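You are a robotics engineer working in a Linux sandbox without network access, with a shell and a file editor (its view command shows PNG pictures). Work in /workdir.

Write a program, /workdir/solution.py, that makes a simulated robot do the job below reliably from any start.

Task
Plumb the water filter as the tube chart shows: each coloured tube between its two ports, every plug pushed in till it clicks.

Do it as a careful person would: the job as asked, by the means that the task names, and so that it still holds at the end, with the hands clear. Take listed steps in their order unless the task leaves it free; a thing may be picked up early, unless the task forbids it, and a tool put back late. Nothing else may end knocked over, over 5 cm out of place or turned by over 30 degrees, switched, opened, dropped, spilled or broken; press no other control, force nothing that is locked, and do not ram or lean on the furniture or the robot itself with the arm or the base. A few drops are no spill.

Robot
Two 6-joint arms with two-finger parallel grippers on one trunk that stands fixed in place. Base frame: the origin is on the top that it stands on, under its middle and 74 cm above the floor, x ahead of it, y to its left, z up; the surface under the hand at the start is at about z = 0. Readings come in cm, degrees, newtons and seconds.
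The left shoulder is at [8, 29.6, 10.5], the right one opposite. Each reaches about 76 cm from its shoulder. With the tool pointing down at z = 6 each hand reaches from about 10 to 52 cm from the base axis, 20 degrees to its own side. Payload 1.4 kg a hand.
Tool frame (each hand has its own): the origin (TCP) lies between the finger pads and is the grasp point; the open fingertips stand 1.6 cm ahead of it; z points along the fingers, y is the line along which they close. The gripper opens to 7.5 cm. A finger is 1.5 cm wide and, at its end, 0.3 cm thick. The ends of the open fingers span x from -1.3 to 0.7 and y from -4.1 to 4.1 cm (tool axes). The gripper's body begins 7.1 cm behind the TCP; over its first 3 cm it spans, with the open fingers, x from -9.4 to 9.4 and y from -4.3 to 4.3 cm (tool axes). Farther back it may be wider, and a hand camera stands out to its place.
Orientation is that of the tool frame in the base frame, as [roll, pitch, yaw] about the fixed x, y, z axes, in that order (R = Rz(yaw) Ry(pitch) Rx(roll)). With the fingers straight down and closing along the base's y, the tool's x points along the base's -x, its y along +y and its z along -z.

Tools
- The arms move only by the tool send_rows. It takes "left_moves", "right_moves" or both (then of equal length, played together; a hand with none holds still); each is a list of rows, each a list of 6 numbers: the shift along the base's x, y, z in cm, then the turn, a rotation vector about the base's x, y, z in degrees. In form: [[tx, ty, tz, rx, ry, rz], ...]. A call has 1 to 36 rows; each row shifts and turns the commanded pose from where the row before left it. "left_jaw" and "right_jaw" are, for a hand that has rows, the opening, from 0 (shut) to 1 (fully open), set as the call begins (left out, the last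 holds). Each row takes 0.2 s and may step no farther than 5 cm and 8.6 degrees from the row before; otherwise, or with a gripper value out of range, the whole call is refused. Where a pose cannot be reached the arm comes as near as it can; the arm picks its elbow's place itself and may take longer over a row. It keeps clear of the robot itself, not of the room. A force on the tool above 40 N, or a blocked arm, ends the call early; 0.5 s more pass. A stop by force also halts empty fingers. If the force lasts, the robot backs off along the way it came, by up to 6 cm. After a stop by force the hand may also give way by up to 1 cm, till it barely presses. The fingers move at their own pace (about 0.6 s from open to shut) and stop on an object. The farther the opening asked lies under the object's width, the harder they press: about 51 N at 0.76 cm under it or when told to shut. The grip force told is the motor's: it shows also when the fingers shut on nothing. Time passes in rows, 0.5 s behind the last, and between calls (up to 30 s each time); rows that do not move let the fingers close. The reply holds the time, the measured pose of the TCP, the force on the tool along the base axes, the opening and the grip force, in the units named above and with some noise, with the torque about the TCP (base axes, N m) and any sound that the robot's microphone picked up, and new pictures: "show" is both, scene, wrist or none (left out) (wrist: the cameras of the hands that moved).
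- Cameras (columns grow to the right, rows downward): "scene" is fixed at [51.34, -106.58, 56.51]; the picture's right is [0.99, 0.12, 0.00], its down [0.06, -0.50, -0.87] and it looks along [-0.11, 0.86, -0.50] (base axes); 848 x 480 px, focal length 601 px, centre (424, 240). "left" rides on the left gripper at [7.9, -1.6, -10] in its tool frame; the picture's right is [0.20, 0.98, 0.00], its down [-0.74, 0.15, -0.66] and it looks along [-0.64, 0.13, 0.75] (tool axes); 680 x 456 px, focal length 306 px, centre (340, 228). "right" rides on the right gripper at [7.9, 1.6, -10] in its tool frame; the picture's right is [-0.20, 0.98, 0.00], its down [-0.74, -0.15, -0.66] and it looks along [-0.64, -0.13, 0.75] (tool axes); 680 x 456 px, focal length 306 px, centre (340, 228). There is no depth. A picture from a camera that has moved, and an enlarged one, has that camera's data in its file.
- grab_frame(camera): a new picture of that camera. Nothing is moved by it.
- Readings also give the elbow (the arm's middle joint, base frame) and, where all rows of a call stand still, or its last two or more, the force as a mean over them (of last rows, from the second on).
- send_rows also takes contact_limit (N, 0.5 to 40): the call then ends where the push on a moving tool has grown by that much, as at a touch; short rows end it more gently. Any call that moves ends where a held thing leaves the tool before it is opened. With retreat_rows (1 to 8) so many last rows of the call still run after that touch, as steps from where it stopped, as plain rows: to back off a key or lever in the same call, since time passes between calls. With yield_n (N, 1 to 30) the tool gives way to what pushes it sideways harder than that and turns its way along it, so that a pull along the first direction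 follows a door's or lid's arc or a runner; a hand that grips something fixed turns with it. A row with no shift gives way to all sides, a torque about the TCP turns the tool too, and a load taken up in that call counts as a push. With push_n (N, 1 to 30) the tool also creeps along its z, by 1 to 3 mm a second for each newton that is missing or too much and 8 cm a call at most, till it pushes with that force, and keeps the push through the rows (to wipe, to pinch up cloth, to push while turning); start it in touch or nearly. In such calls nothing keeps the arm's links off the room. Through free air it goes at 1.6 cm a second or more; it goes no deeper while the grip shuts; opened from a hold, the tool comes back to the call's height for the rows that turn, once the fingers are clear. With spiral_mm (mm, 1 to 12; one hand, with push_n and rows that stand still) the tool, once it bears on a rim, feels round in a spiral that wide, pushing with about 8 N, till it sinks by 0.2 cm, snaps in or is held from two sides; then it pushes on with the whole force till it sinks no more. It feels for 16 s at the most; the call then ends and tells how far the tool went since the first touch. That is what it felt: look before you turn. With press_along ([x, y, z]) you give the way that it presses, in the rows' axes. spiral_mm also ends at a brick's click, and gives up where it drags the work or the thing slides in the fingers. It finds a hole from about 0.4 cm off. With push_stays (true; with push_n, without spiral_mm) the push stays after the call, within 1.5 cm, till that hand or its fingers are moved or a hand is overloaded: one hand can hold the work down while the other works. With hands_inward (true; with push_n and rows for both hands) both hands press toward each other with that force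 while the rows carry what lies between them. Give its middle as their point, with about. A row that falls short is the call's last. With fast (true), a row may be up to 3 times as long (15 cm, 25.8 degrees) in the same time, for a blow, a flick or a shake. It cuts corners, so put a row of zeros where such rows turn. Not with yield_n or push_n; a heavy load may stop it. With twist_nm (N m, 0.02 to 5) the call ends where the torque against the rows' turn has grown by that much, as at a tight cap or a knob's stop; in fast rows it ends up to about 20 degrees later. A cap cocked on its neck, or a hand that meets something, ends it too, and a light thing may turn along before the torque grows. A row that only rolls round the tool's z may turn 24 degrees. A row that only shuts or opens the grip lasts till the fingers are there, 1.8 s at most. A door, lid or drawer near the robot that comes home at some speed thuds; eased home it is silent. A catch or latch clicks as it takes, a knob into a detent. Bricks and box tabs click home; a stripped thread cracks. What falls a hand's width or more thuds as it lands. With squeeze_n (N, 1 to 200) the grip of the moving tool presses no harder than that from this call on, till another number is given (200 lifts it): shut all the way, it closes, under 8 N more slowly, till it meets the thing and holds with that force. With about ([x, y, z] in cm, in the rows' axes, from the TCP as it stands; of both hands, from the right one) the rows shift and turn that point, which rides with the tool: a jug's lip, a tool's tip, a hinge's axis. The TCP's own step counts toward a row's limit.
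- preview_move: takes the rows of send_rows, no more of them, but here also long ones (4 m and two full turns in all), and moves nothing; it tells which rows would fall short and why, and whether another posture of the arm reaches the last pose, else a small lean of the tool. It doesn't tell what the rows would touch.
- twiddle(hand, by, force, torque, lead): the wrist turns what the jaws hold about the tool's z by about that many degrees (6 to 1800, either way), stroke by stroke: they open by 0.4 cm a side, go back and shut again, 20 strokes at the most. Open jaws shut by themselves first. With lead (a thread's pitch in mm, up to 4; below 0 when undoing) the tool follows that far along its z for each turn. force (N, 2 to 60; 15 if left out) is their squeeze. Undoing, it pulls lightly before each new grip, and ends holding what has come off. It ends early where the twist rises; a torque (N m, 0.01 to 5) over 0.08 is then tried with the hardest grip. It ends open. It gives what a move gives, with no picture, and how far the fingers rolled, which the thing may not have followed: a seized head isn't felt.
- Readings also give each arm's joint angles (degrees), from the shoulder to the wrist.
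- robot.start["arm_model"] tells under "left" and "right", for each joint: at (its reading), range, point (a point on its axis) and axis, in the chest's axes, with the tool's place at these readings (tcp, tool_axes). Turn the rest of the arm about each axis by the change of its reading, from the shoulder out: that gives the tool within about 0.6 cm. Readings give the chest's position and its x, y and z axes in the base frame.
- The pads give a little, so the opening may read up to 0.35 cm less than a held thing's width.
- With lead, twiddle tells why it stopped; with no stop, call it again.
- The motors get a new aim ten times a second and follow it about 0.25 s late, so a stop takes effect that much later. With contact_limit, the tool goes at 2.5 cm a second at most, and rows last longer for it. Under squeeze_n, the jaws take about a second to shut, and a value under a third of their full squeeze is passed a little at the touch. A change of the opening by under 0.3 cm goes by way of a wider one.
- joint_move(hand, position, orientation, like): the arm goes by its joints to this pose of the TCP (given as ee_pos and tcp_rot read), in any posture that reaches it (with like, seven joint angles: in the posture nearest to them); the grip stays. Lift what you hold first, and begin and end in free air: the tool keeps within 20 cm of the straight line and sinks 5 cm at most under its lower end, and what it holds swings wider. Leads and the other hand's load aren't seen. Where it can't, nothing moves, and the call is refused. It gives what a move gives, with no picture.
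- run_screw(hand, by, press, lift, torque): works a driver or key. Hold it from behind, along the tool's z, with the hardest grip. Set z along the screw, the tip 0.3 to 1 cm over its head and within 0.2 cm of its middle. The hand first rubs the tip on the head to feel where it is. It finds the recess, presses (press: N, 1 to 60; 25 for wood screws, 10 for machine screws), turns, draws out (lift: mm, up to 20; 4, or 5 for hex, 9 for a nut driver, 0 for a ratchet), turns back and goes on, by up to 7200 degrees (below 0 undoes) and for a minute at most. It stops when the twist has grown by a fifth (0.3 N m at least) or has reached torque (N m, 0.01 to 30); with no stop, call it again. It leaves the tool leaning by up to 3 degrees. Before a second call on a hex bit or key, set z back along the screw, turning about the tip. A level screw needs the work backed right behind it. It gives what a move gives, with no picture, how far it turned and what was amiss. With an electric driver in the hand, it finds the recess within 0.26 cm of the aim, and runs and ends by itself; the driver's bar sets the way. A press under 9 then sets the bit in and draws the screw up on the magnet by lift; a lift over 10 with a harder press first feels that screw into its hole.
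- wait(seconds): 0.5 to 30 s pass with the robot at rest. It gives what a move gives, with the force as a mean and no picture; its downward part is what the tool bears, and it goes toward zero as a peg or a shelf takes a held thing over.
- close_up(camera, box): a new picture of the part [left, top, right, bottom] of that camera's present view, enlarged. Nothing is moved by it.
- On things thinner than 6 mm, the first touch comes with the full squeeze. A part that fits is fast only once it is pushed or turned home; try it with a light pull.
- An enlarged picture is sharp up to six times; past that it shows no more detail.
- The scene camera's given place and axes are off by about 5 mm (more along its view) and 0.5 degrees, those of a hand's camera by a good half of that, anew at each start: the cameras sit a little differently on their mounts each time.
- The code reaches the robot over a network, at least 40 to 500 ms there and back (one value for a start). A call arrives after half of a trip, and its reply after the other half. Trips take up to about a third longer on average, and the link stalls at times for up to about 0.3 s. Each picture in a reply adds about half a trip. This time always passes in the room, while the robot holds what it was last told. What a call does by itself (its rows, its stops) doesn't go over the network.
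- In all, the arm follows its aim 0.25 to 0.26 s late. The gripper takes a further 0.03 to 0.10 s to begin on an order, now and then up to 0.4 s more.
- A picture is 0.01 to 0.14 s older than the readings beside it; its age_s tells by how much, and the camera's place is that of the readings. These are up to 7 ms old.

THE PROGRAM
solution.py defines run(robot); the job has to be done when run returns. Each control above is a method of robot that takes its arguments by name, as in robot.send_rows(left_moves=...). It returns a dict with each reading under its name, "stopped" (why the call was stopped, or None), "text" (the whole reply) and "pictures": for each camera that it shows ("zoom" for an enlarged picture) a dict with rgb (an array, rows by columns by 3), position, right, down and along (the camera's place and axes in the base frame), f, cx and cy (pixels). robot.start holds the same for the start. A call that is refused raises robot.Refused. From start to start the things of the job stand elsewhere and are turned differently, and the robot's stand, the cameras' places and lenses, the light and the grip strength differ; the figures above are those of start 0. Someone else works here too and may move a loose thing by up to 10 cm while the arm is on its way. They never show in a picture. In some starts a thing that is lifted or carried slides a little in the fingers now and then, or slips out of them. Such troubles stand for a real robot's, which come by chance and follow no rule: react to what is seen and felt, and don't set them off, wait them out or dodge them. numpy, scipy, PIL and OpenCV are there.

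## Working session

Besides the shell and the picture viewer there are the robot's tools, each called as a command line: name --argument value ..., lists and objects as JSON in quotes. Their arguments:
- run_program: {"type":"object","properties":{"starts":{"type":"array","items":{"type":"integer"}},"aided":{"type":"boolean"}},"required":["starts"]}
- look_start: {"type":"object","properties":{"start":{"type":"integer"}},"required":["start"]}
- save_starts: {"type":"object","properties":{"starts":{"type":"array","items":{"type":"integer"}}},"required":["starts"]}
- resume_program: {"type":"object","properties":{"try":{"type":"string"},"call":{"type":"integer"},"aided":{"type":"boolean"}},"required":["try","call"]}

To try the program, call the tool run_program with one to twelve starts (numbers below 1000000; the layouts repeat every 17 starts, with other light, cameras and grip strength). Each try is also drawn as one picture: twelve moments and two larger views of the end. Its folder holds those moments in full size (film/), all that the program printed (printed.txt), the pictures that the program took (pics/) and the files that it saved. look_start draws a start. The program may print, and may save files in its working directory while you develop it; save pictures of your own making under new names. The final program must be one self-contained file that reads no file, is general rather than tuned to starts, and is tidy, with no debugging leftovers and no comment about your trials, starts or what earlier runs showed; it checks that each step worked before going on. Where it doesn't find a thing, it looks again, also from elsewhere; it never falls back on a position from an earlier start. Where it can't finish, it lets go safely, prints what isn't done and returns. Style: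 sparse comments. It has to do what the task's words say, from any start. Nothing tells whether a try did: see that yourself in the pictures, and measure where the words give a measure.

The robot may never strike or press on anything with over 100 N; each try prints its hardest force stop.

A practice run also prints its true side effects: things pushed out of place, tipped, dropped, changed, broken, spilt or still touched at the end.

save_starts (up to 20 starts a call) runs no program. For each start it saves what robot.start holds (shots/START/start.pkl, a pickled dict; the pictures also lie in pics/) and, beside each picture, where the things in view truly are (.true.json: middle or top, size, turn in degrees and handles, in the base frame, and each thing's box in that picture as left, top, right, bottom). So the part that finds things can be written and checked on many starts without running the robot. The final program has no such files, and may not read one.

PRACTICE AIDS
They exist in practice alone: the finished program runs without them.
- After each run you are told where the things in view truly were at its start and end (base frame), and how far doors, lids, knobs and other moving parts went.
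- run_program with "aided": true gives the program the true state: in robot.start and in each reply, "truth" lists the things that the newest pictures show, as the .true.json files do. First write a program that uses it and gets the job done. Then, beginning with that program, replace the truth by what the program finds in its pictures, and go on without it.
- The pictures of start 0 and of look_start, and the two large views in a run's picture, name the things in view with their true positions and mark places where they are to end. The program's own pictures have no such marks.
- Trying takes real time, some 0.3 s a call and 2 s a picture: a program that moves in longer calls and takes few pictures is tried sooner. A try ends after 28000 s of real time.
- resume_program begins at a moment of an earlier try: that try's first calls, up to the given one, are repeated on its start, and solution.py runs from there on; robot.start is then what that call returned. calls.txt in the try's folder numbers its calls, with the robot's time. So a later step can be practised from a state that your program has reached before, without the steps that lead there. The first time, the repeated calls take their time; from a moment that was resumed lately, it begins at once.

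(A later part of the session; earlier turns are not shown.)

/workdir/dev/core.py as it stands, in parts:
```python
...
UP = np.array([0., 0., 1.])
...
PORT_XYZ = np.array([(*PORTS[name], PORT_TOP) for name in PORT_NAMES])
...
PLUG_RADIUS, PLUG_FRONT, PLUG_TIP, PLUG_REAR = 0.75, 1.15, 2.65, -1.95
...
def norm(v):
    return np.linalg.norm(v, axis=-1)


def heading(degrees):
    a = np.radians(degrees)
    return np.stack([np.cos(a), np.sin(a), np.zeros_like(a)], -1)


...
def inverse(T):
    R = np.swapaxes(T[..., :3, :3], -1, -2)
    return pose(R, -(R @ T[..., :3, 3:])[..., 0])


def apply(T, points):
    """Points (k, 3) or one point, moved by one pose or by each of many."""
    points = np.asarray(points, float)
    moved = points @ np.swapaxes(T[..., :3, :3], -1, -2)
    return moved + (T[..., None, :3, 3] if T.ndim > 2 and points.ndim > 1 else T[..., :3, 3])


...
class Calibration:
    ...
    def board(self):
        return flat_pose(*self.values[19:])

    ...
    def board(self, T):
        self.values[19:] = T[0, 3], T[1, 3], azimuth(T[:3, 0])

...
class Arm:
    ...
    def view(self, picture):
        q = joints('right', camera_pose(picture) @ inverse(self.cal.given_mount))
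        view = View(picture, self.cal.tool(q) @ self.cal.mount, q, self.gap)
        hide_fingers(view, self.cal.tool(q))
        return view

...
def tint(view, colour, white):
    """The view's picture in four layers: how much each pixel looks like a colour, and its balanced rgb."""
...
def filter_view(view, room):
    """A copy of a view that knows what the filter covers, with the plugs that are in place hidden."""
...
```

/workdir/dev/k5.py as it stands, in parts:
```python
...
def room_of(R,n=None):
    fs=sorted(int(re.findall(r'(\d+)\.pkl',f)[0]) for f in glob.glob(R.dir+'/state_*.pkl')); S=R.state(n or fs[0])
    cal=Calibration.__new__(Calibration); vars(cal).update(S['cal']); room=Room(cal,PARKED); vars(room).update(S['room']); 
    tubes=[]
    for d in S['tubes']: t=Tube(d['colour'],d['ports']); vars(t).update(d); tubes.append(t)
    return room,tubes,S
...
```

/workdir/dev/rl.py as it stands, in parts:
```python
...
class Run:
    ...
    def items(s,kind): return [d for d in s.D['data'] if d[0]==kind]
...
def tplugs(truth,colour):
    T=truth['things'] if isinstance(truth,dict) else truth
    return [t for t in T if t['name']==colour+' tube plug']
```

```bash
cd /workdir/dev; export OMP_NUM_THREADS=1 OPENBLAS_NUM_THREADS=1; cat k1.py; cat k6.py; cat rl.py; cat g8.py; python3 k1.py $(cd ../runs; ls -d 027*) | cut -c1-170
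```

```text
# second plug: predicted vs true resting place (board frame)
from rl import *
import re
for name in sys.argv[1:]:
    R=Run(name); seen=set()
    for f in sorted(glob.glob(R.dir+'/state_*.pkl'),key=lambda f:int(re.findall(r'(\d+)\.pkl',f)[0])):
        n=int(re.findall(r'(\d+)\.pkl',f)[0]); S=R.state(n)
        for t in S['tubes']:
            if len(t['seated'])==1 and t['colour'] not in seen:
                seen.add(t['colour']); B=flat_pose(*S['cal']['values'][19:]); p=PORT_XYZ[t['seated'][0]]
                rp=[d for d in R.items('raised_plugs') if d[1]>n and d[3]==t['colour']]
                if not rp: continue
                d=rp[0]; tp=tplugs(d[6],t['colour']) if d[6] is not None else []
                s=''
                if len(tp)==2:
                    c=np.array([k['centre'] for k in tp]); k=np.argmin(abs(c[:,2]-6.9)+np.array([k['tilt'] for k in tp])/5)
                    v=(c[1-k]-c[k])@B[:3,:3]; s='true d %.1f az %4.0f  xy %s z %.1f t%d'%(norm(v[:2]),wrap(azimuth(v)-t['away']),(p+v)[:2],c[1-k][2],tp[1-k]['tilt'])
                elif d[5]:
                    v=apply(inverse(B),d[5][0][0])-p; s='seen d %.1f az %4.0f  xy %s z %.1f'%(norm(v[:2]),wrap(azimuth(v)-t['away']),(p+v)[:2],v[2]+6.1)
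                print(name[-2:],'%-6s'%t['colour'],'L%.1f'%t['length'],'p%-2d'%t['seated'][0],'aw %4.0f'%wrap(t['away']),'pred',' '.join(str(np.round(k,1)) for k in apply(inverse(B),t['rests'])),'|',s)
# free plug at hover
from rl import *
import re
def lean(seat,m): return unit(-UP-0.2*unit((m-seat)*[1,1,0]))
def hanging_plug(shots, held, away):
    ahead, aside, drop = grid(np.arange(-2.4, 2.5, 0.15), np.arange(3.5, 4.9, 0.15), [1.2, 1.7, 2.2])
    middles = held + aside[:, None] * away + ahead[:, None] * np.cross(away, UP) - drop[:, None] * UP
    match = plug_match(shots, middles, lean(held, middles), 0.2)[0]
    k=(match-0.02*ahead**2).argmax(); far=abs(ahead-ahead[k])>0.8
    return ahead[k],aside[k],drop[k],match[k],match[far].max()
E=[]
for name in sys.argv[1:]:
    R=Run(name); log=open(R.dir+'/log.txt').read()
    firsts=[int(m) for m in re.findall(r'(\d+) +\d+ +> seat \(\w+ \d+ [\d.]+ \(3.50',log)]
    for d in R.items('held_plug'):
        if not any(0<d[1]-f<=2 for f in firsts): continue
        v=R.view(d[1]-1); col=d[3]; side=d[4][1][2]; mid=d[5][0][0]; M=apply(v.tool,mid); away=unit(side*v.tool[:3,1]*[1,1,0])
        r=hanging_plug([(v,tint(v,col,R.white))],M,away); tp=tplugs(d[6],col); s=''
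        if len(tp)==2:
            c=np.array(sorted((k['centre'] for k in tp),key=lambda c:-c[2])); w=c[1]-c[0]; s='true %.2f %.2f %.2f'%(w@np.cross(away,UP),w@away,-w[2]); E.append(r[0]-w@np.cross(away,UP))
        print(name[-2:],d[1],'%-6s'%col,int(side),'%.2f %.2f %.1f m %.2f (%.2f)'%r,s, '<<<' if s and abs(E[-1])>0.35 else '')
print(np.mean(E),np.std(E))
import pickle,sys,glob,os,numpy as np,cv2
from core import *
import core
np.set_printoptions(precision=2, suppress=True, linewidth=220)
class Run:
    def __init__(s,name):
        s.dir=glob.glob('/workdir/runs/%s*'%name)[0]
        class U(pickle.Unpickler):
            def find_class(self,m,n):
                if hasattr(core,n) and not m.startswith(('numpy','builtins')): return getattr(core,n)
                return super().find_class(m,n)
        s.U=U
        s.D=U(open(s.dir+'/data.pkl','rb')).load(); s.white=s.D['white']
        pics=sorted((f for f in glob.glob(s.dir+'/pics/*.png') if not os.path.basename(f).startswith('000')),key=lambda f:int(os.path.basename(f).split('_')[0]))
        vs=[d for d in s.D['data'] if d[0]=='view']
        assert len(pics)>=len(vs),(len(pics),len(vs))
        s.files={d[1]:f for d,f in zip(vs,pics[-len(vs):])}; s.vs={d[1]:d for d in vs}
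    def view(s,n,camera=None,hide=True):
        d=s.vs[n]; v=View.__new__(View); vars(v).update(d[2]); v.rgb=cv2.imread(s.files[n])[...,::-1].copy(); v.hidden=np.zeros(v.rgb.shape[:2],np.uint8); v.tool=d[3]; v.truth=d[5]
        if hide: hide_fingers(v,d[3])
        if camera is not None: v.camera=camera
        return v
    def items(s,kind): return [d for d in s.D['data'] if d[0]==kind]
    def state(s,n): return s.U(open(s.dir+'/state_%d.pkl'%n,'rb')).load()
def tplugs(truth,colour):
    T=truth['things'] if isinstance(truth,dict) else truth
    return [t for t in T if t['name']==colour+' tube plug']
from g3 import *
import time
for s in (list(map(int,sys.argv[1:])) or sorted(W)):
    room,L=world(s); cal=room.cal; out=''; tot=0; ts=[]
    for c,ports in CH.items(): t=Tube(c,np.array(ports)); t.length=L[c]; ts.append(t)
    t0=time.process_time(); ts=plumbing_order(room,ts); t0=time.process_time()-t0
    for t in ts:
        c,ports=t.colour,list(t.ports); ln=L[c]; plan=first_ports(room,c,np.array(ports),ln)
        if not plan: out+=' | %s NONE'%c[:3]
        else:
            side=max(plan,key=plan.get); r,p,b=plan[side]; tot+=r
            seat=apply(cal.board,PORT_XYZ[p])+PLUG_FRONT*UP; away=side*room.across(b); rest=rest_places(room,seat,away)
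            ends=end_ease(room,apply(cal.board,PORT_XYZ[sum(ports)-p]),c); g=second_grasp(room,c,seat,(rest[-1],leaning(seat,rest[-1])),ln,ends)
            out+=' | %s %.1f p%d b%d %s %.1f %d b%d K%.1f'%(c[:3],r,p,wrap(b),''.join('CL'[int(k[2]<7)] for k in rest),g[0],g[1],wrap(g[3]),detour_rating(room,c,seat,away,ln,ends))
        a,b=apply(room.cal.board,PORT_XYZ[ports])+1.15*UP; room.tubes[c]=arch_rods(a,b,-UP,ln); room.plugged|=set(ports)
    print(s,'%.0fs'%t0,'%.1f'%tot,out,flush=True)
34 blue   L16.0 p5  aw  -90 pred [ -8.5 -17.    5. ] | true d 4.1 az    5  xy [ -8.13 -16.82] z 5.9 t9
34 black  L16.3 p4  aw  -20 pred [ -4.5 -10.4   8.5] | true d 4.2 az    0  xy [ -4.58 -10.34] z 8.2 t5
34 green  L16.1 p8  aw  170 pred [  4.3 -10.1   8.5] [ 4.3 -7.8  5. ] | true d 4.2 az   -1  xy [  4.38 -10.06] z 8.1 t5
34 yellow L15.9 p9  aw -180 pred [ 4.2 -2.8  8.5] | true d 4.0 az   -3  xy [ 4.54 -2.64] z 8.3 t8
34 orange L15.4 p10 aw -180 pred [4.2 4.2 8.5] | true d 3.8 az    5  xy [4.69 3.8 ] z 8.3 t9
34 red    L14.3 p11 aw -170 pred [ 4.3 10.4  8.5] [4.3 8.2 5. ] | true d 3.8 az    3  xy [ 4.77 10.31] z 8.2 t9
35 red    L14.6 p11 aw -180 pred [ 4.2 11.2  8.5] | true d 3.8 az   -6  xy [ 4.69 11.57] z 8.3 t9
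35 orange L15.2 p1  aw    0 pred [-4.2 11.2  8.5] | true d 4.4 az   -2  xy [-4.13 11.04] z 8.2 t1
35 yellow L16.2 p2  aw    0 pred [-4.2  4.2  8.5] | true d 4.1 az    5  xy [-4.4  4.5] z 8.2 t5
35 green  L15.8 p8  aw  150 pred [ 4.8 -7.8  5. ] | true d 4.8 az  -13  xy [ 5.02 -7.55] z 4.6 t10
35 black  L16.5 p7  aw  140 pred [  5.2 -14.7   5. ] | true d 4.0 az   -6  xy [  5.69 -14.55] z 5.2 t11
35 blue   L9.7 p6  aw  130 pred [ -6.3 -14.1   5. ] | true d 4.1 az   -0  xy [ -6.11 -14.29] z 5.9 t10
36 red    L14.4 p11 aw -180 pred [ 4.2 11.2  8.5] | true d 4.3 az   -2  xy [ 4.19 11.34] z 8.2 t5
36 orange L15.4 p1  aw    0 pred [-4.2 11.2  8.5] | true d 3.8 az    3  xy [-4.71 11.36] z 8.3 t8
36 yellow L16.2 p2  aw    0 pred [-4.2  4.2  8.5] | true d 4.2 az    6  xy [-4.32  4.58] z 8.1 t5
36 green  L15.6 p8  aw  140 pred [ 5.2 -7.8  5. ] | true d 4.3 az   -9  xy [ 5.63 -7.57] z 4.6 t11
36 black  L16.4 p7  aw  140 pred [  5.2 -14.7   5. ] | seen d 4.3 az   -4  xy [  5.37 -14.41] z 4.7
36 blue   L9.7 p5  aw  -50 pred [ -5.7 -16.    5. ] | true d 4.1 az    1  xy [ -5.84 -15.8 ] z 5.9 t9
38 red    L14.6 p11 aw -180 pred [ 4.2 11.2  8.5] | true d 4.2 az   -5  xy [ 4.31 11.5 ] z 8.2 t6
38 orange L15.3 p1  aw    0 pred [-4.2 11.2  8.5] | true d 4.1 az    4  xy [-4.39 11.42] z 8.2 t5
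38 yellow L16.2 p2  aw    0 pred [-4.2  4.2  8.5] | true d 4.1 az    5  xy [-4.39  4.52] z 8.2 t6
38 green  L16.0 p3  aw  -40 pred [-5.2 -5.8  5. ] | true d 5.1 az    0  xy [-4.61 -6.07] z 4.5 t8
38 black  L16.2 p4  aw  -30 pred [ -4.8 -11.1   8.5] | seen d 4.2 az   10  xy [ -4.55 -10.41] z 8.4
38 blue   L9.3 p5  aw  -60 pred [ -6.4 -16.5   5. ] | true d 4.1 az    4  xy [ -6.21 -16.11] z 5.8 t10
40 black  L16.5 p4  aw  -20 pred [ -4.5 -10.4   8.5] | seen d 4.9 az   31  xy [-3.66 -7.95] z 5.1
40 blue   L10.4 p5  aw  -70 pred [ -7.  -16.8   5. ] | true d 4.1 az    4  xy [ -6.82 -16.48] z 5.9 t9
40 green  L16.0 p8  aw -180 pred [  4.2 -10.8   8.5] | true d 3.7 az   -1  xy [  4.75 -10.75] z 8.3 t8
40 yellow L16.1 p9  aw -170 pred [ 4.3 -3.6  8.5] [ 4.3 -5.8  5. ] | true d 4.1 az    2  xy [ 4.5  -3.66] z 8.1 t5
40 orange L15.6 p10 aw -170 pred [4.3 3.4 8.5] [4.3 1.2 5. ] | true d 4.2 az    1  xy [4.36 3.34] z 8.1 t6
40 red    L14.4 p0  aw   30 pred [-1.3 19.9  5. ] | true d 4.1 az   -1  xy [-1.4 19.7] z 5.1 t10
41 black  L16.1 p4  aw  -20 pred [ -4.5 -10.4   8.5] | seen d 1.5 az  -53  xy [ -8.05 -10.4 ] z 9.6
41 blue   L10.0 p5  aw  -80 pred [ -7.8 -17.    5. ] | true d 4.1 az    3  xy [ -7.56 -16.69] z 5.9 t9
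41 green  L15.9 p3  aw  -10 pred [-4.3 -3.6  8.5] [-4.3 -5.8  5. ] | true d 4.2 az    2  xy [-4.37 -3.41] z 8.1 t5
41 yellow L15.9 p9  aw -180 pred [ 4.2 -2.8  8.5] | true d 4.1 az    4  xy [ 4.41 -3.13] z 8.2 t6
41 orange L15.6 p10 aw -180 pred [4.2 4.2 8.5] | true d 4.2 az    5  xy [4.33 3.81] z 8.2 t6
41 red    L14.4 p11 aw -170 pred [ 4.3 10.4  8.5] [4.3 8.2 5. ] | true d 4.9 az   26  xy [4.52 8.3 ] z 5.1 t11
42 red    L14.3 p11 aw -180 pred [ 4.2 11.2  8.5] | true d 3.9 az   -1  xy [ 4.6 11.2] z 8.3 t9
42 orange L15.4 p1  aw    0 pred [-4.2 11.2  8.5] | true d 4.1 az    2  xy [-4.4  11.33] z 8.2 t5
42 yellow L16.0 p2  aw    0 pred [-4.2  4.2  8.5] | true d 4.0 az   -1  xy [-4.5   4.12] z 8.2 t5
42 green  L16.1 p8  aw  140 pred [ 5.2 -7.8  5. ] | true d 4.3 az   -8  xy [ 5.65 -7.68] z 4.7 t10
42 black  L16.3 p7  aw  140 pred [  5.2 -14.7   5. ] | true d 4.2 az   -5  xy [  5.55 -14.48] z 5.2 t11
42 blue   L10.1 p5  aw  -60 pred [ -6.3 -16.5   5. ] | true d 4.1 az    7  xy [ -6.05 -15.99] z 5.8 t10
43 blue   L10.0 p6  aw  160 pred [ -7.5 -16.    5. ] | true d 4.1 az    4  xy [ -7.47 -16.29] z 5.8 t10
43 black  L16.5 p4  aw  -20 pred [ -4.5 -10.4   8.5] | 
43 green  L16.2 p8  aw -180 pred [  4.2 -10.8   8.5] | true d 4.2 az   -5  xy [  4.27 -10.46] z 8.2 t5
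43 yellow L16.1 p9  aw -180 pred [ 4.2 -2.8  8.5] | true d 4.0 az   -1  xy [ 4.54 -2.77] z 8.2 t7
43 orange L12.1 p10 aw -180 pred [4.2 4.2 8.5] | true d 4.1 az   -5  xy [4.41 4.52] z 8.2 t6
43 red    L15.3 p11 aw -170 pred [ 4.3 10.4  8.5] [4.3 8.2 5. ] | true d 4.2 az   -3  xy [ 4.37 10.67] z 8.2 t9
48 red    L14.5 p11 aw -180 pred [ 4.2 11.2  8.5] | true d 4.1 az   -7  xy [ 4.43 11.65] z 8.1 t6
48 orange L15.2 p1  aw   10 pred [-4.3 11.9  8.5] [-4.3 14.2  5. ] | true d 3.9 az    3  xy [-4.67 12.05] z 8.2 t8
48 yellow L16.0 p2  aw    0 pred [-4.2  4.2  8.5] | true d 4.1 az    3  xy [-4.4   4.38] z 8.2 t6
48 green  L16.0 p8  aw  150 pred [ 4.8 -7.8  5. ] | true d 4.5 az  -15  xy [ 5.26 -7.64] z 4.7 t10
48 black  L16.5 p7  aw  140 pred [  5.2 -14.7   5. ] | seen d 7.7 az  -28  xy [  5.58 -10.33] z 8.6
48 blue   L10.1 p6  aw  120 pred [ -5.7 -13.8   5. ] | true d 4.1 az   -3  xy [ -5.38 -13.8 ] z 5.9 t9
50 red    L14.5 p11 aw -180 pred [ 4.2 11.2  8.5] | true d 4.1 az    4  xy [ 4.36 10.9 ] z 8.2 t7
50 orange L15.3 p1  aw    0 pred [-4.2 11.2  8.5] | true d 4.1 az  -13  xy [-4.46 10.23] z 8.1 t5
50 yellow L16.0 p2  aw  -20 pred [-4.5  1.2  5. ] | true d 5.0 az  -16  xy [-4.43  1.22] z 4.8 t9
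50 green  L15.7 p8  aw  140 pred [ 5.2 -7.8  5. ] | true d 4.4 az   -8  xy [ 5.56 -7.58] z 4.6 t11
50 black  L16.3 p4  aw  -60 pred [ -6.4 -13.8   5. ] | true d 3.9 az   -4  xy [ -6.78 -12.48] z 6.6 t10
50 blue   L9.6 p5  aw  -70 pred [ -7.  -16.8   5. ] | true d 4.1 az    1  xy [ -7.01 -16.56] z 5.9 t9
```

```bash
cd /workdir/dev; grep -l raised_plugs *.py; cat k5.py | head -20; cat h11.py | head -50; cat sg.sh; cat pm.py; grep -n "class View" -A62 ../parts/p2_calibration.py
```

```text
core.py
e_ctx8a.py
fake.py
h2.py
h4.py
h5.py
h8.py
k1.py
m1.py
wrap.py
from rl import *
import re
def room_of(R,n=None):
    fs=sorted(int(re.findall(r'(\d+)\.pkl',f)[0]) for f in glob.glob(R.dir+'/state_*.pkl')); S=R.state(n or fs[0])
    cal=Calibration.__new__(Calibration); vars(cal).update(S['cal']); room=Room(cal,PARKED); vars(room).update(S['room']); 
    tubes=[]
    for d in S['tubes']: t=Tube(d['colour'],d['ports']); vars(t).update(d); tubes.append(t)
    return room,tubes,S
if __name__=='__main__':
  for s in sys.argv[1:]:
    R=Run('027_start'+s); room,tubes,S=room_of(R); room.tubes={}
    print(s,room.cal.values[19:],[t.colour for t in tubes])
    for p in (2,9,3,8,4,7):
        port=apply(room.cal.board,PORT_XYZ[p]); g=usual_grip(SLANT)
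        r=port_ease(room,port,g,'x',FIRST); seated=holding(g,port+PLUG_FRONT*UP,-UP,room.across(BEARINGS)); q=room.cal.reading(seated)
        k=[34,35,0,1]; k2=[16,17,18,19]
        print('  p%d'%p,' '.join('%d:%.1f'%(b,x) for b,x in zip(BEARINGS,r) if x>-2),'| q350',q[35],'q170',q[17])
from h7 import *
import time
def show(s,g,size=300):
    M,k=crop(s,size); im=cv2.warpAffine(s['v'].rgb[...,::-1].copy(),M,(size,size),flags=cv2.INTER_CUBIC)
    uv,K=rim_pattern(s['v'],apply(s['tool'],g[0][None]),(s['tool'][:3,:3]@g[1])[None],s['tool'][:3,1])
    for p,w in zip(uv[0],norm(K[0])):
        if w>1e-3: cv2.circle(im,tuple(np.int32(np.round(p*k+M[:,2]-.5))),1,(255,255,0),-1)
    cv2.putText(im,'%s t%s %.0f>%.0f'%(s['name'],s['truth'] and s['truth'].get('tilt'),slant_of(s['grip']),slant_of(g)),(2,14),0,.45,(255,255,255)); return im
if __name__=='__main__':
    cv2.setNumThreads(1); t=time.time(); E=[]
    for s in S:
        g,sc=held_plug(s['v'],s['tool'],s['grip']); ax=s['tool'][:3,:3]@g[1]; dz=apply(s['tool'],g[0])[2]-.35-s['truth']['centre'][2]
        E.append((angle(ax,-UP)-s['truth']['tilt'],dz,sc))
        if abs(E[-1][0])>.9 or abs(dz)>.25 or sc<1: print(s['name'],'th %.0f>%.1f'%(slant_of(s['grip']),slant_of(g)),g[0]-s['grip'][0],'sc %.2f'%sc,'tilt %.1f true %s dz %.2f'%(angle(ax,-UP),s['truth']['tilt'],dz))
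    print((time.time()-t)/len(S),np.mean(E,0),np.std(E,0))
#!/bin/bash
# sg.sh RUN from to : very condensed log
awk -v a=${2:-0} -v b=${3:-9999} '$1>=a && $1<=b' /workdir/runs/$1*/log.txt | grep -E '== step| x |raised_plugs|held_plug|confirm|second_grasp|> seat|> stand|> raise|> take |grip \(0|!|sight_hole' | grep -vE "x (take_hanging|raise_plug|push_home|find_raised)" | uniq | sed -E 's/np.int64//g; s/np.float64//g; s/\[ +/[/g; s/ +/ /g; s/ = None//; s/from \(\[.*\]\) \[/| [/; s/the force on the tool changed.*\[\]/limit/; s/\[[0-9.]+s\]//; s/ cpu.*//; s/ y-?[0-9]+ t/t/g; s/^ ?([0-9]+) [0-9]+ /\1 /; s/> raise_plug.*/> raise_plug/; s/\(\(\[[^)]*\)\)\)$//' | cut -c1-${W:-170}
# pm.py RUN:n RUN:n ... : pictures from several runs, with crest lines
from rl import *
from mont import mont
fs=[];C={}
for a in sys.argv[1:]:
    name,n=a.split(':'); n=int(n); name=name if '_' in name else '027_start'+name
    R=C.setdefault(name,None) or Run(name); C[name]=R
    n=min((k for k in R.vs if k>=n)); B=flat_pose(*R.D['values'][19:])
    v=R.view(n); im=v.rgb[...,::-1].copy(); P=apply(B,PORT_XYZ)
    for k,(u,p) in enumerate(zip(v.project(P),P)):
        if abs(u).max()<2000: cv2.circle(im,tuple(np.int32(u)),2,(255,0,255),-1); cv2.putText(im,'%d'%k,tuple(np.int32(u+8)),0,.4,(255,0,255))
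    fs.append('/tmp/pv%s_%d.png'%(name[-2:],n)); cv2.imwrite(fs[-1],im)
mont(fs,cols=2 if len(fs)<=4 else 3,w=680 if len(fs)<=4 else 520)
1:class View:
2-    """A picture, with the pose of its camera."""
3-
4-    def __init__(self, picture, camera, q=None, gap=None):
5-        self.rgb = picture['rgb']
6-        self.f, self.centre = picture['f'], np.array([picture['cx'], picture['cy']])
7-        self.size = np.array(self.rgb.shape[1::-1])
8-        self.camera, self.q, self.gap = camera, q, gap
9-        self.hidden = np.zeros(self.rgb.shape[:2], np.uint8)
10-        self.depth = None  # how far off the known things are that each pixel shows
11-
12-    def project(self, points, camera=None):
13-        local = apply(inverse(self.camera if camera is None else camera), points)
14-        return self.centre + self.f * local[..., :2] / np.maximum(local[..., 2:], 1e-2)
15-
16-    def ray(self, uv):
17-        d = (np.asarray(uv, float) - self.centre) / self.f
18-        return unit(np.concatenate([d, np.ones_like(d[..., :1])], -1) @ self.camera[:3, :3].T)
19-
20-    def sample(self, image, uv, outside=np.nan):
21-        """Values of an image of this view at the pixels uv (rows, columns, 2)."""
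22-        uv = np.clip(uv, -1e4, 1e4).astype(np.float32) - 0.5
23-        return cv2.remap(image, uv[..., 0], uv[..., 1], cv2.INTER_LINEAR, borderValue=(outside,) * 4)
24-
25-    def sample_at(self, image, points):
26-        """The like at points in space; nan where they lie behind a known thing."""
27-        uv = self.project(points)
28-        values = self.sample(image, uv)
29-        if self.depth is not None:
30-            values[self.sample(self.depth, uv, 999) < norm(points - self.camera[:3, 3])] = np.nan
31-        return values
32-
33-    def sees(self, points):
34-        uv = np.floor(np.clip(self.project(points), -1e4, 1e4)).astype(int)
35-        inside = ((uv >= 1) & (uv < self.size - 1)).all(-1)
36-        uv = np.clip(uv, 0, self.size - 1)
37-        return inside & (self.hidden[uv[..., 1], uv[..., 0]] == 0)
38-
39-    def hide(self, points, pad=0):
40-        """Marks the convex hull of these points as out of sight."""
41-        local = apply(inverse(self.camera), points)
42-        if (local[:, 2] > 1).sum() > 2:
43-            hull = cv2.convexHull(np.clip(self.project(points[local[:, 2] > 1]), -2e4, 2e4).astype(np.int32))
44-            cv2.fillConvexPoly(self.hidden, hull, 1)
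45-            if pad >= 1:
46-                cv2.polylines(self.hidden, [hull], True, 1, int(2 * pad))
47-
48-    def on_level(self, uv, height):
49-        ray, eye = self.ray(uv), self.camera[:3, 3]
50-        return eye + ray * (height - eye[2]) / ray[..., 2:]
51-
52-    def pixels(self):
53-        """The picture in floats, nan where it is hidden."""
54-        image = self.rgb.astype(np.float32)
55-        image[self.hidden > 0] = np.nan
56-        return image
57-
58-
59-def disc(inner, outer, step):
60-    n = int(1 / step) + 1
61-    r = np.hypot(*np.mgrid[-n:n + 1, -n:n + 1]) * step
62-    k = np.clip((outer - r) / step + 0.5, 0, 1) * (np.clip((r - inner) / step + 0.5, 0, 1) if inner else 1)
63-    return (k / k.sum()).astype(np.float32)
```

```bash
cd /workdir/dev; for s in 34 35 36 38 40 41 42 43 48 50; do echo "== $s"; grep -E '> (raise_plug|stand|let_go)|x (find_|take|seat|stand|raise|lay|lift)' ../runs/027_start$s/log.txt | cut -c1-110 | head -14; done
```

```text
== 34
 126  317  x seat its plug sits badly in the fingers
 126  317  > let_go (black)
 173  415  x seat its plug sits badly in the fingers
 173  415  > let_go (black)
 173  415   > stand (black)
 324  748  x seat its port is not where it was
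 324  748  > let_go (yellow)
 507 1148  x take_hanging its plug is not where it was
 507 1148  > let_go (red)
 525 1206  > raise_plug (red ([ 24.64 -18.06   3.45] [-0.56 -0.64 -0.52] 0.59))
 525 1206  x raise_plug it hangs out of reach
 525 1206  > let_go (red)
 541 1263  x take_hanging its plug is not where it was
 541 1263  > let_go (red)
== 35
  64  194  x seat its plug sits badly in the fingers
  64  194  > let_go (red)
  64  194   > stand (red)
 307  821  > raise_plug (green ([ 42.91 -35.99   4.83] [ 0.12 -0.16 -0.98] 0.52))
 311  838   > stand (green)
 447 1143  x seat its plug sits badly in the fingers
 447 1143  > let_go (black)
 447 1143   > stand (black)
 465 1199  x seat its plug sits badly in the fingers
 465 1199  > let_go (black)
 465 1199   > stand (black)
 485 1248  x take_hanging the fingers missed its plug
 485 1248  > let_go (black)
 493 1269  > raise_plug (black ([ 44.37 -38.3    6.49] [-0.33 -0.94  0.01] 0.49))
== 36
 252  594  > raise_plug (green ([ 38.86 -33.54   4.9 ] [ 0.12 -0.15 -0.98] 0.61))
 258  607   > stand (green)
 360  818  x take the fingers missed its plug
 360  818  > let_go (blue)
== 38
 117  303  x lift the hand was stopped
 117  303  > let_go (orange)
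 273  621  > raise_plug (green ([ 33.82 -32.59   4.88] [-0.16  0.11 -0.98] 0.64))
 279  634   > stand (green)
 351  774  x lift the hand was stopped
 351  774  > let_go (black)
== 40
  78  221  x take_hanging the fingers missed its plug
  78  221  > let_go (black)
  86  246  > raise_plug (black ([ 43.04 -21.84   6.21] [-0.58  0.76 -0.3 ] 0.52))
  86  246  x raise_plug it hangs out of reach
  86  246  > let_go (black)
  97  278  > raise_plug (black ([ 43.44 -23.73   3.42] [-0.12 -0.15 -0.98] 0.40))
 104  308   x take_hanging the fingers missed its plug
 104  308  x raise_plug the fingers missed its plug
 104  308  > let_go (black)
 112  327  > raise_plug (black ([ 44.66 -23.31   2.84] [-0.69 -0.65  0.33] 0.48))
 112  327  x raise_plug it hangs out of reach
 112  327  > let_go (black)
 128  387  x take_hanging its plug is not where it was
 128  387  > let_go (black)
== 41
  81  238  x take_hanging the fingers missed its plug
  81  238  > let_go (black)
  87  249  > let_go (black)
  98  280  > raise_plug (black ([ 41.24 -26.57   5.13] [-0.28  0.01 -0.96] 0.51))
 103  301   > stand (black)
 112  317  > raise_plug (black ([ 41.43 -25.94   5.91] [ 0.18 -0.98 -0.04] 0.48))
 112  317  x raise_plug it hangs out of reach
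 112  317  > let_go (black)
 454 1040  > let_go (red)
 469 1095  > let_go (red)
 508 1220  > raise_plug (red ([33.46 -9.5   5.57] [ 0.02  0.2  -0.98] 0.52))
 512 1237   > stand (red)
== 42
 249  585  > raise_plug (green ([ 43.08 -36.37   5.03] [ 0.14 -0.14 -0.98] 0.64))
 254  597   > stand (green)
== 43
 134  348  > raise_plug (black ([ 38.26 -26.32   5.27] [-0.36  0.03 -0.93] 0.45))
 139  372   > stand (black)
 152  413  x take_hanging its plug is not where it was
 152  413  > let_go (black)
 159  431  > let_go (black)
 173  479  x take_hanging its plug is not where it was
 173  479  > let_go (black)
 185  504  x take_hanging the fingers missed its plug
 185  504  > let_go (black)
 199  544  x take_hanging its plug is not where it was
 199  544  > let_go (black)
 206  566  > raise_plug (black ([ 30.33 -18.46   6.37] [-0.72 -0.68 -0.12] 0.59))
 206  566  x raise_plug it hangs out of reach
 206  566  > let_go (black)
== 48
  55  173  x seat its plug sits badly in the fingers
  55  173  > let_go (red)
  97  277  x seat its plug sits badly in the fingers
  97  277  > let_go (red)
  97  277   > stand (red)
 155  431  x take its plug is not where it was
 155  431  > let_go (orange)
 285  731  > let_go (green)
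 321  834  > raise_plug (green ([ 35.53 -34.88   5.26] [ 0.14 -0.14 -0.98] 0.74))
 326  853   > stand (green)
 339  883  x take_hanging the fingers missed its plug
 339  883  > let_go (green)
 345  894  > raise_plug (green ([ 35.68 -34.79   5.15] [ 0.13 -0.14 -0.98] 0.63))
 349  908   > stand (green)
== 50
 170  447  x seat its plug is too far askew in the fingers
 170  447  > let_go (yellow)
 201  519  > raise_plug (yellow ([ 29.45 -27.8    5.16] [-0.17  0.1  -0.98] 0.63))
 207  534   > stand (yellow)
 218  560  > raise_plug (yellow ([ 29.45 -22.24   5.4 ] [-0.21  0.29 -0.93] 0.57))
 224  575   > stand (yellow)
 236  607  x take_hanging its plug is not where it was
 236  607  > let_go (yellow)
 242  618  > raise_plug (yellow ([ 30.09 -22.33   5.78] [-0.29  0.37 -0.88] 0.71))
 248  635   > stand (yellow)
 265  685  x take_hanging the fingers closed behind its plug
 265  685  > let_go (yellow)
 265  685   > stand (yellow)
 287  749  x take_hanging the fingers closed behind its plug
```

```bash
cd /workdir/dev; export OMP_NUM_THREADS=1 OPENBLAS_NUM_THREADS=1; cat > n0.py <<'E'
# dataset of looks at hanging plugs
from k5 import *
def cases(names):
    for name in names:
        R=Run(name); fs=sorted(int(re.findall(r'(\d+)\.pkl',f)[0]) for f in glob.glob(R.dir+'/state_*.pkl')); last=None
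        for d in R.items('raised_plugs'):
            if len(d[4])<3 or d[4][2] is None or d[4][1]>10: continue
            n=max([k for k in fs if k<d[1]],default=None)
            if n is None or n==last: continue
            last=n; room,tubes,S=room_of(R,n); tube=[t for t in tubes if t.colour==d[3]][0]; seat=d[4][2]
            B=room.cal.board.copy(); B[:3,3]+=seat-(apply(B,PORT_XYZ[tube.seated[0]])+PLUG_FRONT*UP); room.cal.board=B
            tp=tplugs(d[6],d[3]) if d[6] is not None else []; true=None
            if len(tp)==2:
                c=np.array([k['centre'] for k in tp]); k=np.argmin(abs(c[:,2]-6.9)+np.array([k['tilt'] for k in tp])/5)
                true=(seat+c[1-k]-c[k],tp[1-k]['tilt'])
            yield dict(name=name[:3]+'_'+name.split('start')[-1],n=d[1],R=R,room=room,tube=tube,seat=seat,views=d[2],true=true,old=d[5])
def shots_of(c):
    vs=[filter_view(c['R'].view(n,cam),c['room']) for n,cam in c['views']]
    return [(v,tint(v,c['tube'].colour,c['R'].white)) for v in vs]
if __name__=='__main__':
    for c in cases(sys.argv[1:]):
        B=inverse(c['room'].cal.board); s=apply(B,c['seat']); t=c['tube']; nat=s+4.3*heading(t.away)
        if c['true'] is None: continue
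        p=apply(B,c['true'][0]); off=norm((p-nat)[:2])
        if off>0.9: print(c['name'],c['n'],t.colour,'seat',s[:2],'nat',nat[:2],'true',p,'d %.1f off %.1f tilt %d'%(norm((p-s)[:2]),off,c['true'][1]))
E
python3 n0.py $(cd ../runs; ls -d 02[3-7]*) 2>&1 | tail -70
```

```text
Traceback (most recent call last):
  File "/workdir/dev/n0.py", line 22, in <module>
    B=inverse(c['room'].cal.board); s=apply(B,c['seat']); t=c['tube']; nat=s+4.3*heading(t.away)
                                      ~~~~~^^^^^^^^^^^^^
  File "/workdir/dev/core.py", line 118, in apply
    moved = points @ np.swapaxes(T[..., :3, :3], -1, -2)
            ~~~~~~~^~~~~~~~~~~~~~~~~~~~~~~~~~~~~~~~~~~~~
ValueError: matmul: Input operand 0 does not have enough dimensions (has 0, gufunc core with signature (n?,k),(k,m?)->(n?,m?) requires 1)
```

```bash
cd /workdir/dev; export OMP_NUM_THREADS=1 OPENBLAS_NUM_THREADS=1; sed -i 's/d\[4\]\[2\] is None or/np.ndim(d[4][2])==0 or/' n0.py; python3 n0.py $(cd ../runs; ls -d 02[3-7]*) 2>&1 | tail -70; ls ../runs | tr '\n' ' ' | tail -c 700
```

```text
027_34 513 red seat [ 8.5  11.16] nat [ 4.27 10.41] true [4.31 8.39 5.55] d 5.0 off 2.0 tilt 11
027_34 535 red seat [ 8.5  11.16] nat [ 4.27 10.41] true [3.7  7.31 8.55] d 6.2 off 3.2 tilt 73
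027_34 547 red seat [ 8.5  11.16] nat [ 4.27 10.41] true [ 2.83  8.43 20.75] d 6.3 off 2.5 tilt 99
027_34 572 red seat [ 8.5  11.16] nat [ 4.27 10.41] true [ 4.31 15.6   4.85] d 6.1 off 5.2 tilt 17
027_34 590 red seat [ 8.5  11.16] nat [ 4.27 10.41] true [ 4.23 15.81  4.75] d 6.3 off 5.4 tilt 19
027_34 632 yellow seat [-8.5   4.16] nat [-4.52  2.52] true [-1.93  1.04  4.45] d 7.3 off 3.0 tilt 17
027_34 641 yellow seat [-8.5   4.16] nat [-4.52  2.52] true [-1.51  1.05  4.55] d 7.7 off 3.4 tilt 16
027_34 657 yellow seat [-8.5   4.16] nat [-4.52  2.52] true [-2.68 -0.46  4.55] d 7.4 off 3.5 tilt 16
027_34 676 yellow seat [-8.5   4.16] nat [-4.52  2.52] true [-2.68 -0.46  4.55] d 7.4 off 3.5 tilt 16
027_34 685 yellow seat [-8.5   4.16] nat [-4.52  2.52] true [-2.68 -0.46  4.45] d 7.4 off 3.5 tilt 17
027_34 704 yellow seat [-8.5   4.16] nat [-4.52  2.52] true [-2.68 -0.46  4.45] d 7.4 off 3.5 tilt 17
027_35 305 green seat [  8.5  -10.83] nat [ 4.78 -8.68] true [ 5.02 -7.55  4.95] d 4.8 off 1.2 tilt 10
027_35 320 green seat [  8.5  -10.83] nat [ 4.78 -8.68] true [  4.43 -13.22   5.95] d 4.7 off 4.6 tilt 24
027_35 491 black seat [  8.5  -17.43] nat [  5.21 -14.67] true [ 7.46 -9.29  5.45] d 8.2 off 5.8 tilt 20
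027_35 508 black seat [  8.5  -17.43] nat [  5.21 -14.67] true [ 7.38 -9.41  5.75] d 8.1 off 5.7 tilt 20
027_35 609 blue seat [ -3.5  -17.43] nat [ -6.26 -14.14] true [ -5.22 -11.63   8.45] d 6.1 off 2.7 tilt 21
027_35 732 black seat [  8.5  -17.43] nat [  5.21 -14.67] true [ 7.45 -9.5   5.85] d 8.0 off 5.6 tilt 20
027_35 740 black seat [  8.5  -17.43] nat [  5.21 -14.67] true [ 7.45 -9.5   5.85] d 8.0 off 5.6 tilt 20
027_36 267 green seat [  8.5  -10.83] nat [ 5.21 -8.07] true [ 4.25 -9.95  8.45] d 4.3 off 2.1 tilt 18
027_38 288 green seat [-8.5  -2.84] nat [-5.21 -5.6 ] true [-4.34 -3.98  8.45] d 4.3 off 1.8 tilt 14
027_41 506 red seat [ 8.5  11.16] nat [ 4.27 10.41] true [4.52 8.3  5.45] d 4.9 off 2.1 tilt 11
027_42 263 green seat [  8.5  -10.83] nat [ 5.21 -8.07] true [ 4.08 -9.7   8.35] d 4.6 off 2.0 tilt 18
027_48 317 green seat [  8.5  -10.83] nat [ 4.78 -8.68] true [ 5.26 -7.64  5.05] d 4.5 off 1.1 tilt 10
027_48 335 green seat [  8.5  -10.83] nat [ 4.78 -8.68] true [ 5.05 -7.56  5.05] d 4.8 off 1.1 tilt 9
027_48 345 green seat [  8.5  -10.83] nat [ 4.78 -8.68] true [ 5.36 -7.63  5.05] d 4.5 off 1.2 tilt 11
027_48 358 green seat [  8.5  -10.83] nat [ 4.78 -8.68] true [  4.4  -10.04   8.45] d 4.2 off 1.4 tilt 14
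027_50 129 orange seat [-8.5  11.16] nat [-4.2  11.16] true [-4.46 10.23  8.45] d 4.1 off 1.0 tilt 5
027_50 201 yellow seat [-8.5   4.16] nat [-4.46  2.69] true [-4.43  1.22  5.15] d 5.0 off 1.5 tilt 9
027_50 216 yellow seat [-8.5   4.16] nat [-4.46  2.69] true [-3.96  6.9   5.35] d 5.3 off 4.2 tilt 20
027_50 232 yellow seat [-8.5   4.16] nat [-4.46  2.69] true [-4.27  6.82  5.35] d 5.0 off 4.1 tilt 21
027_50 242 yellow seat [-8.5   4.16] nat [-4.46  2.69] true [-3.16  6.83  5.55] d 6.0 off 4.3 tilt 19
027_50 256 yellow seat [-8.5   4.16] nat [-4.46  2.69] true [-4.06  6.91  5.35] d 5.2 off 4.2 tilt 21
027_50 279 yellow seat [-8.5   4.16] nat [-4.46  2.69] true [-4.48  6.64  5.95] d 4.7 off 4.0 tilt 22
027_50 296 yellow seat [-8.5   4.16] nat [-4.46  2.69] true [-5.38  6.71  6.05] d 4.0 off 4.1 tilt 25
027_50 310 yellow seat [-8.5   4.16] nat [-4.46  2.69] true [-4.37  6.83  5.45] d 4.9 off 4.1 tilt 21
027_50 329 yellow seat [-8.5   4.16] nat [-4.46  2.69] true [-0.7   6.33  6.55] d 8.1 off 5.2 tilt 20
027_50 399 green seat [  8.5  -10.83] nat [ 5.21 -8.07] true [  4.34 -10.19   8.45] d 4.2 off 2.3 tilt 20
027_50 506 green seat [  8.5  -10.83] nat [ 5.21 -8.07] true [  3.42 -12.82   6.55] d 5.5 off 5.1 tilt 25
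027_50 737 orange seat [8.5  4.16] nat [4.52 5.8 ] true [4.13 7.13 5.35] d 5.3 off 1.4 tilt 28
027_50 752 orange seat [8.5  4.16] nat [4.52 5.8 ] true [3.74 7.26 5.25] d 5.7 off 1.7 tilt 26
027_50 764 orange seat [8.5  4.16] nat [4.52 5.8 ] true [4.32 2.09 6.35] d 4.7 off 3.7 tilt 39
027_50 777 orange seat [8.5  4.16] nat [4.52 5.8 ] true [4.37 2.69 6.95] d 4.4 off 3.1 tilt 38
027_50 790 orange seat [8.5  4.16] nat [4.52 5.8 ] true [4.37 2.69 6.95] d 4.4 off 3.1 tilt 38
 005_start16 006_start12 007_start0 007_start1 007_start9 008_start10 008_start11 008_start12 008_start13 008_start2 008_start3 008_start5 008_start6 009_start2 010_start2 011_start2 012_start2 013_start2 014_start2 015_start2 016_start2 017_start2 018_start2 019_start2 020_start2 021_start2 022_start2 022_start5 022_start6 022_start9 023_start0 023_start13 023_start2 023_start5 023_start6 023_start9 024_start11 024_start13 024_start2 024_start3 024_start5 024_start6 026_start17 026_start19 026_start22 026_start23 026_start26 026_start30 027_start34 027_start35 027_start36 027_start38 027_start40 027_start41 027_start42 027_start43 027_start48 027_start50 028_start36 029_start50 030_start35 
```

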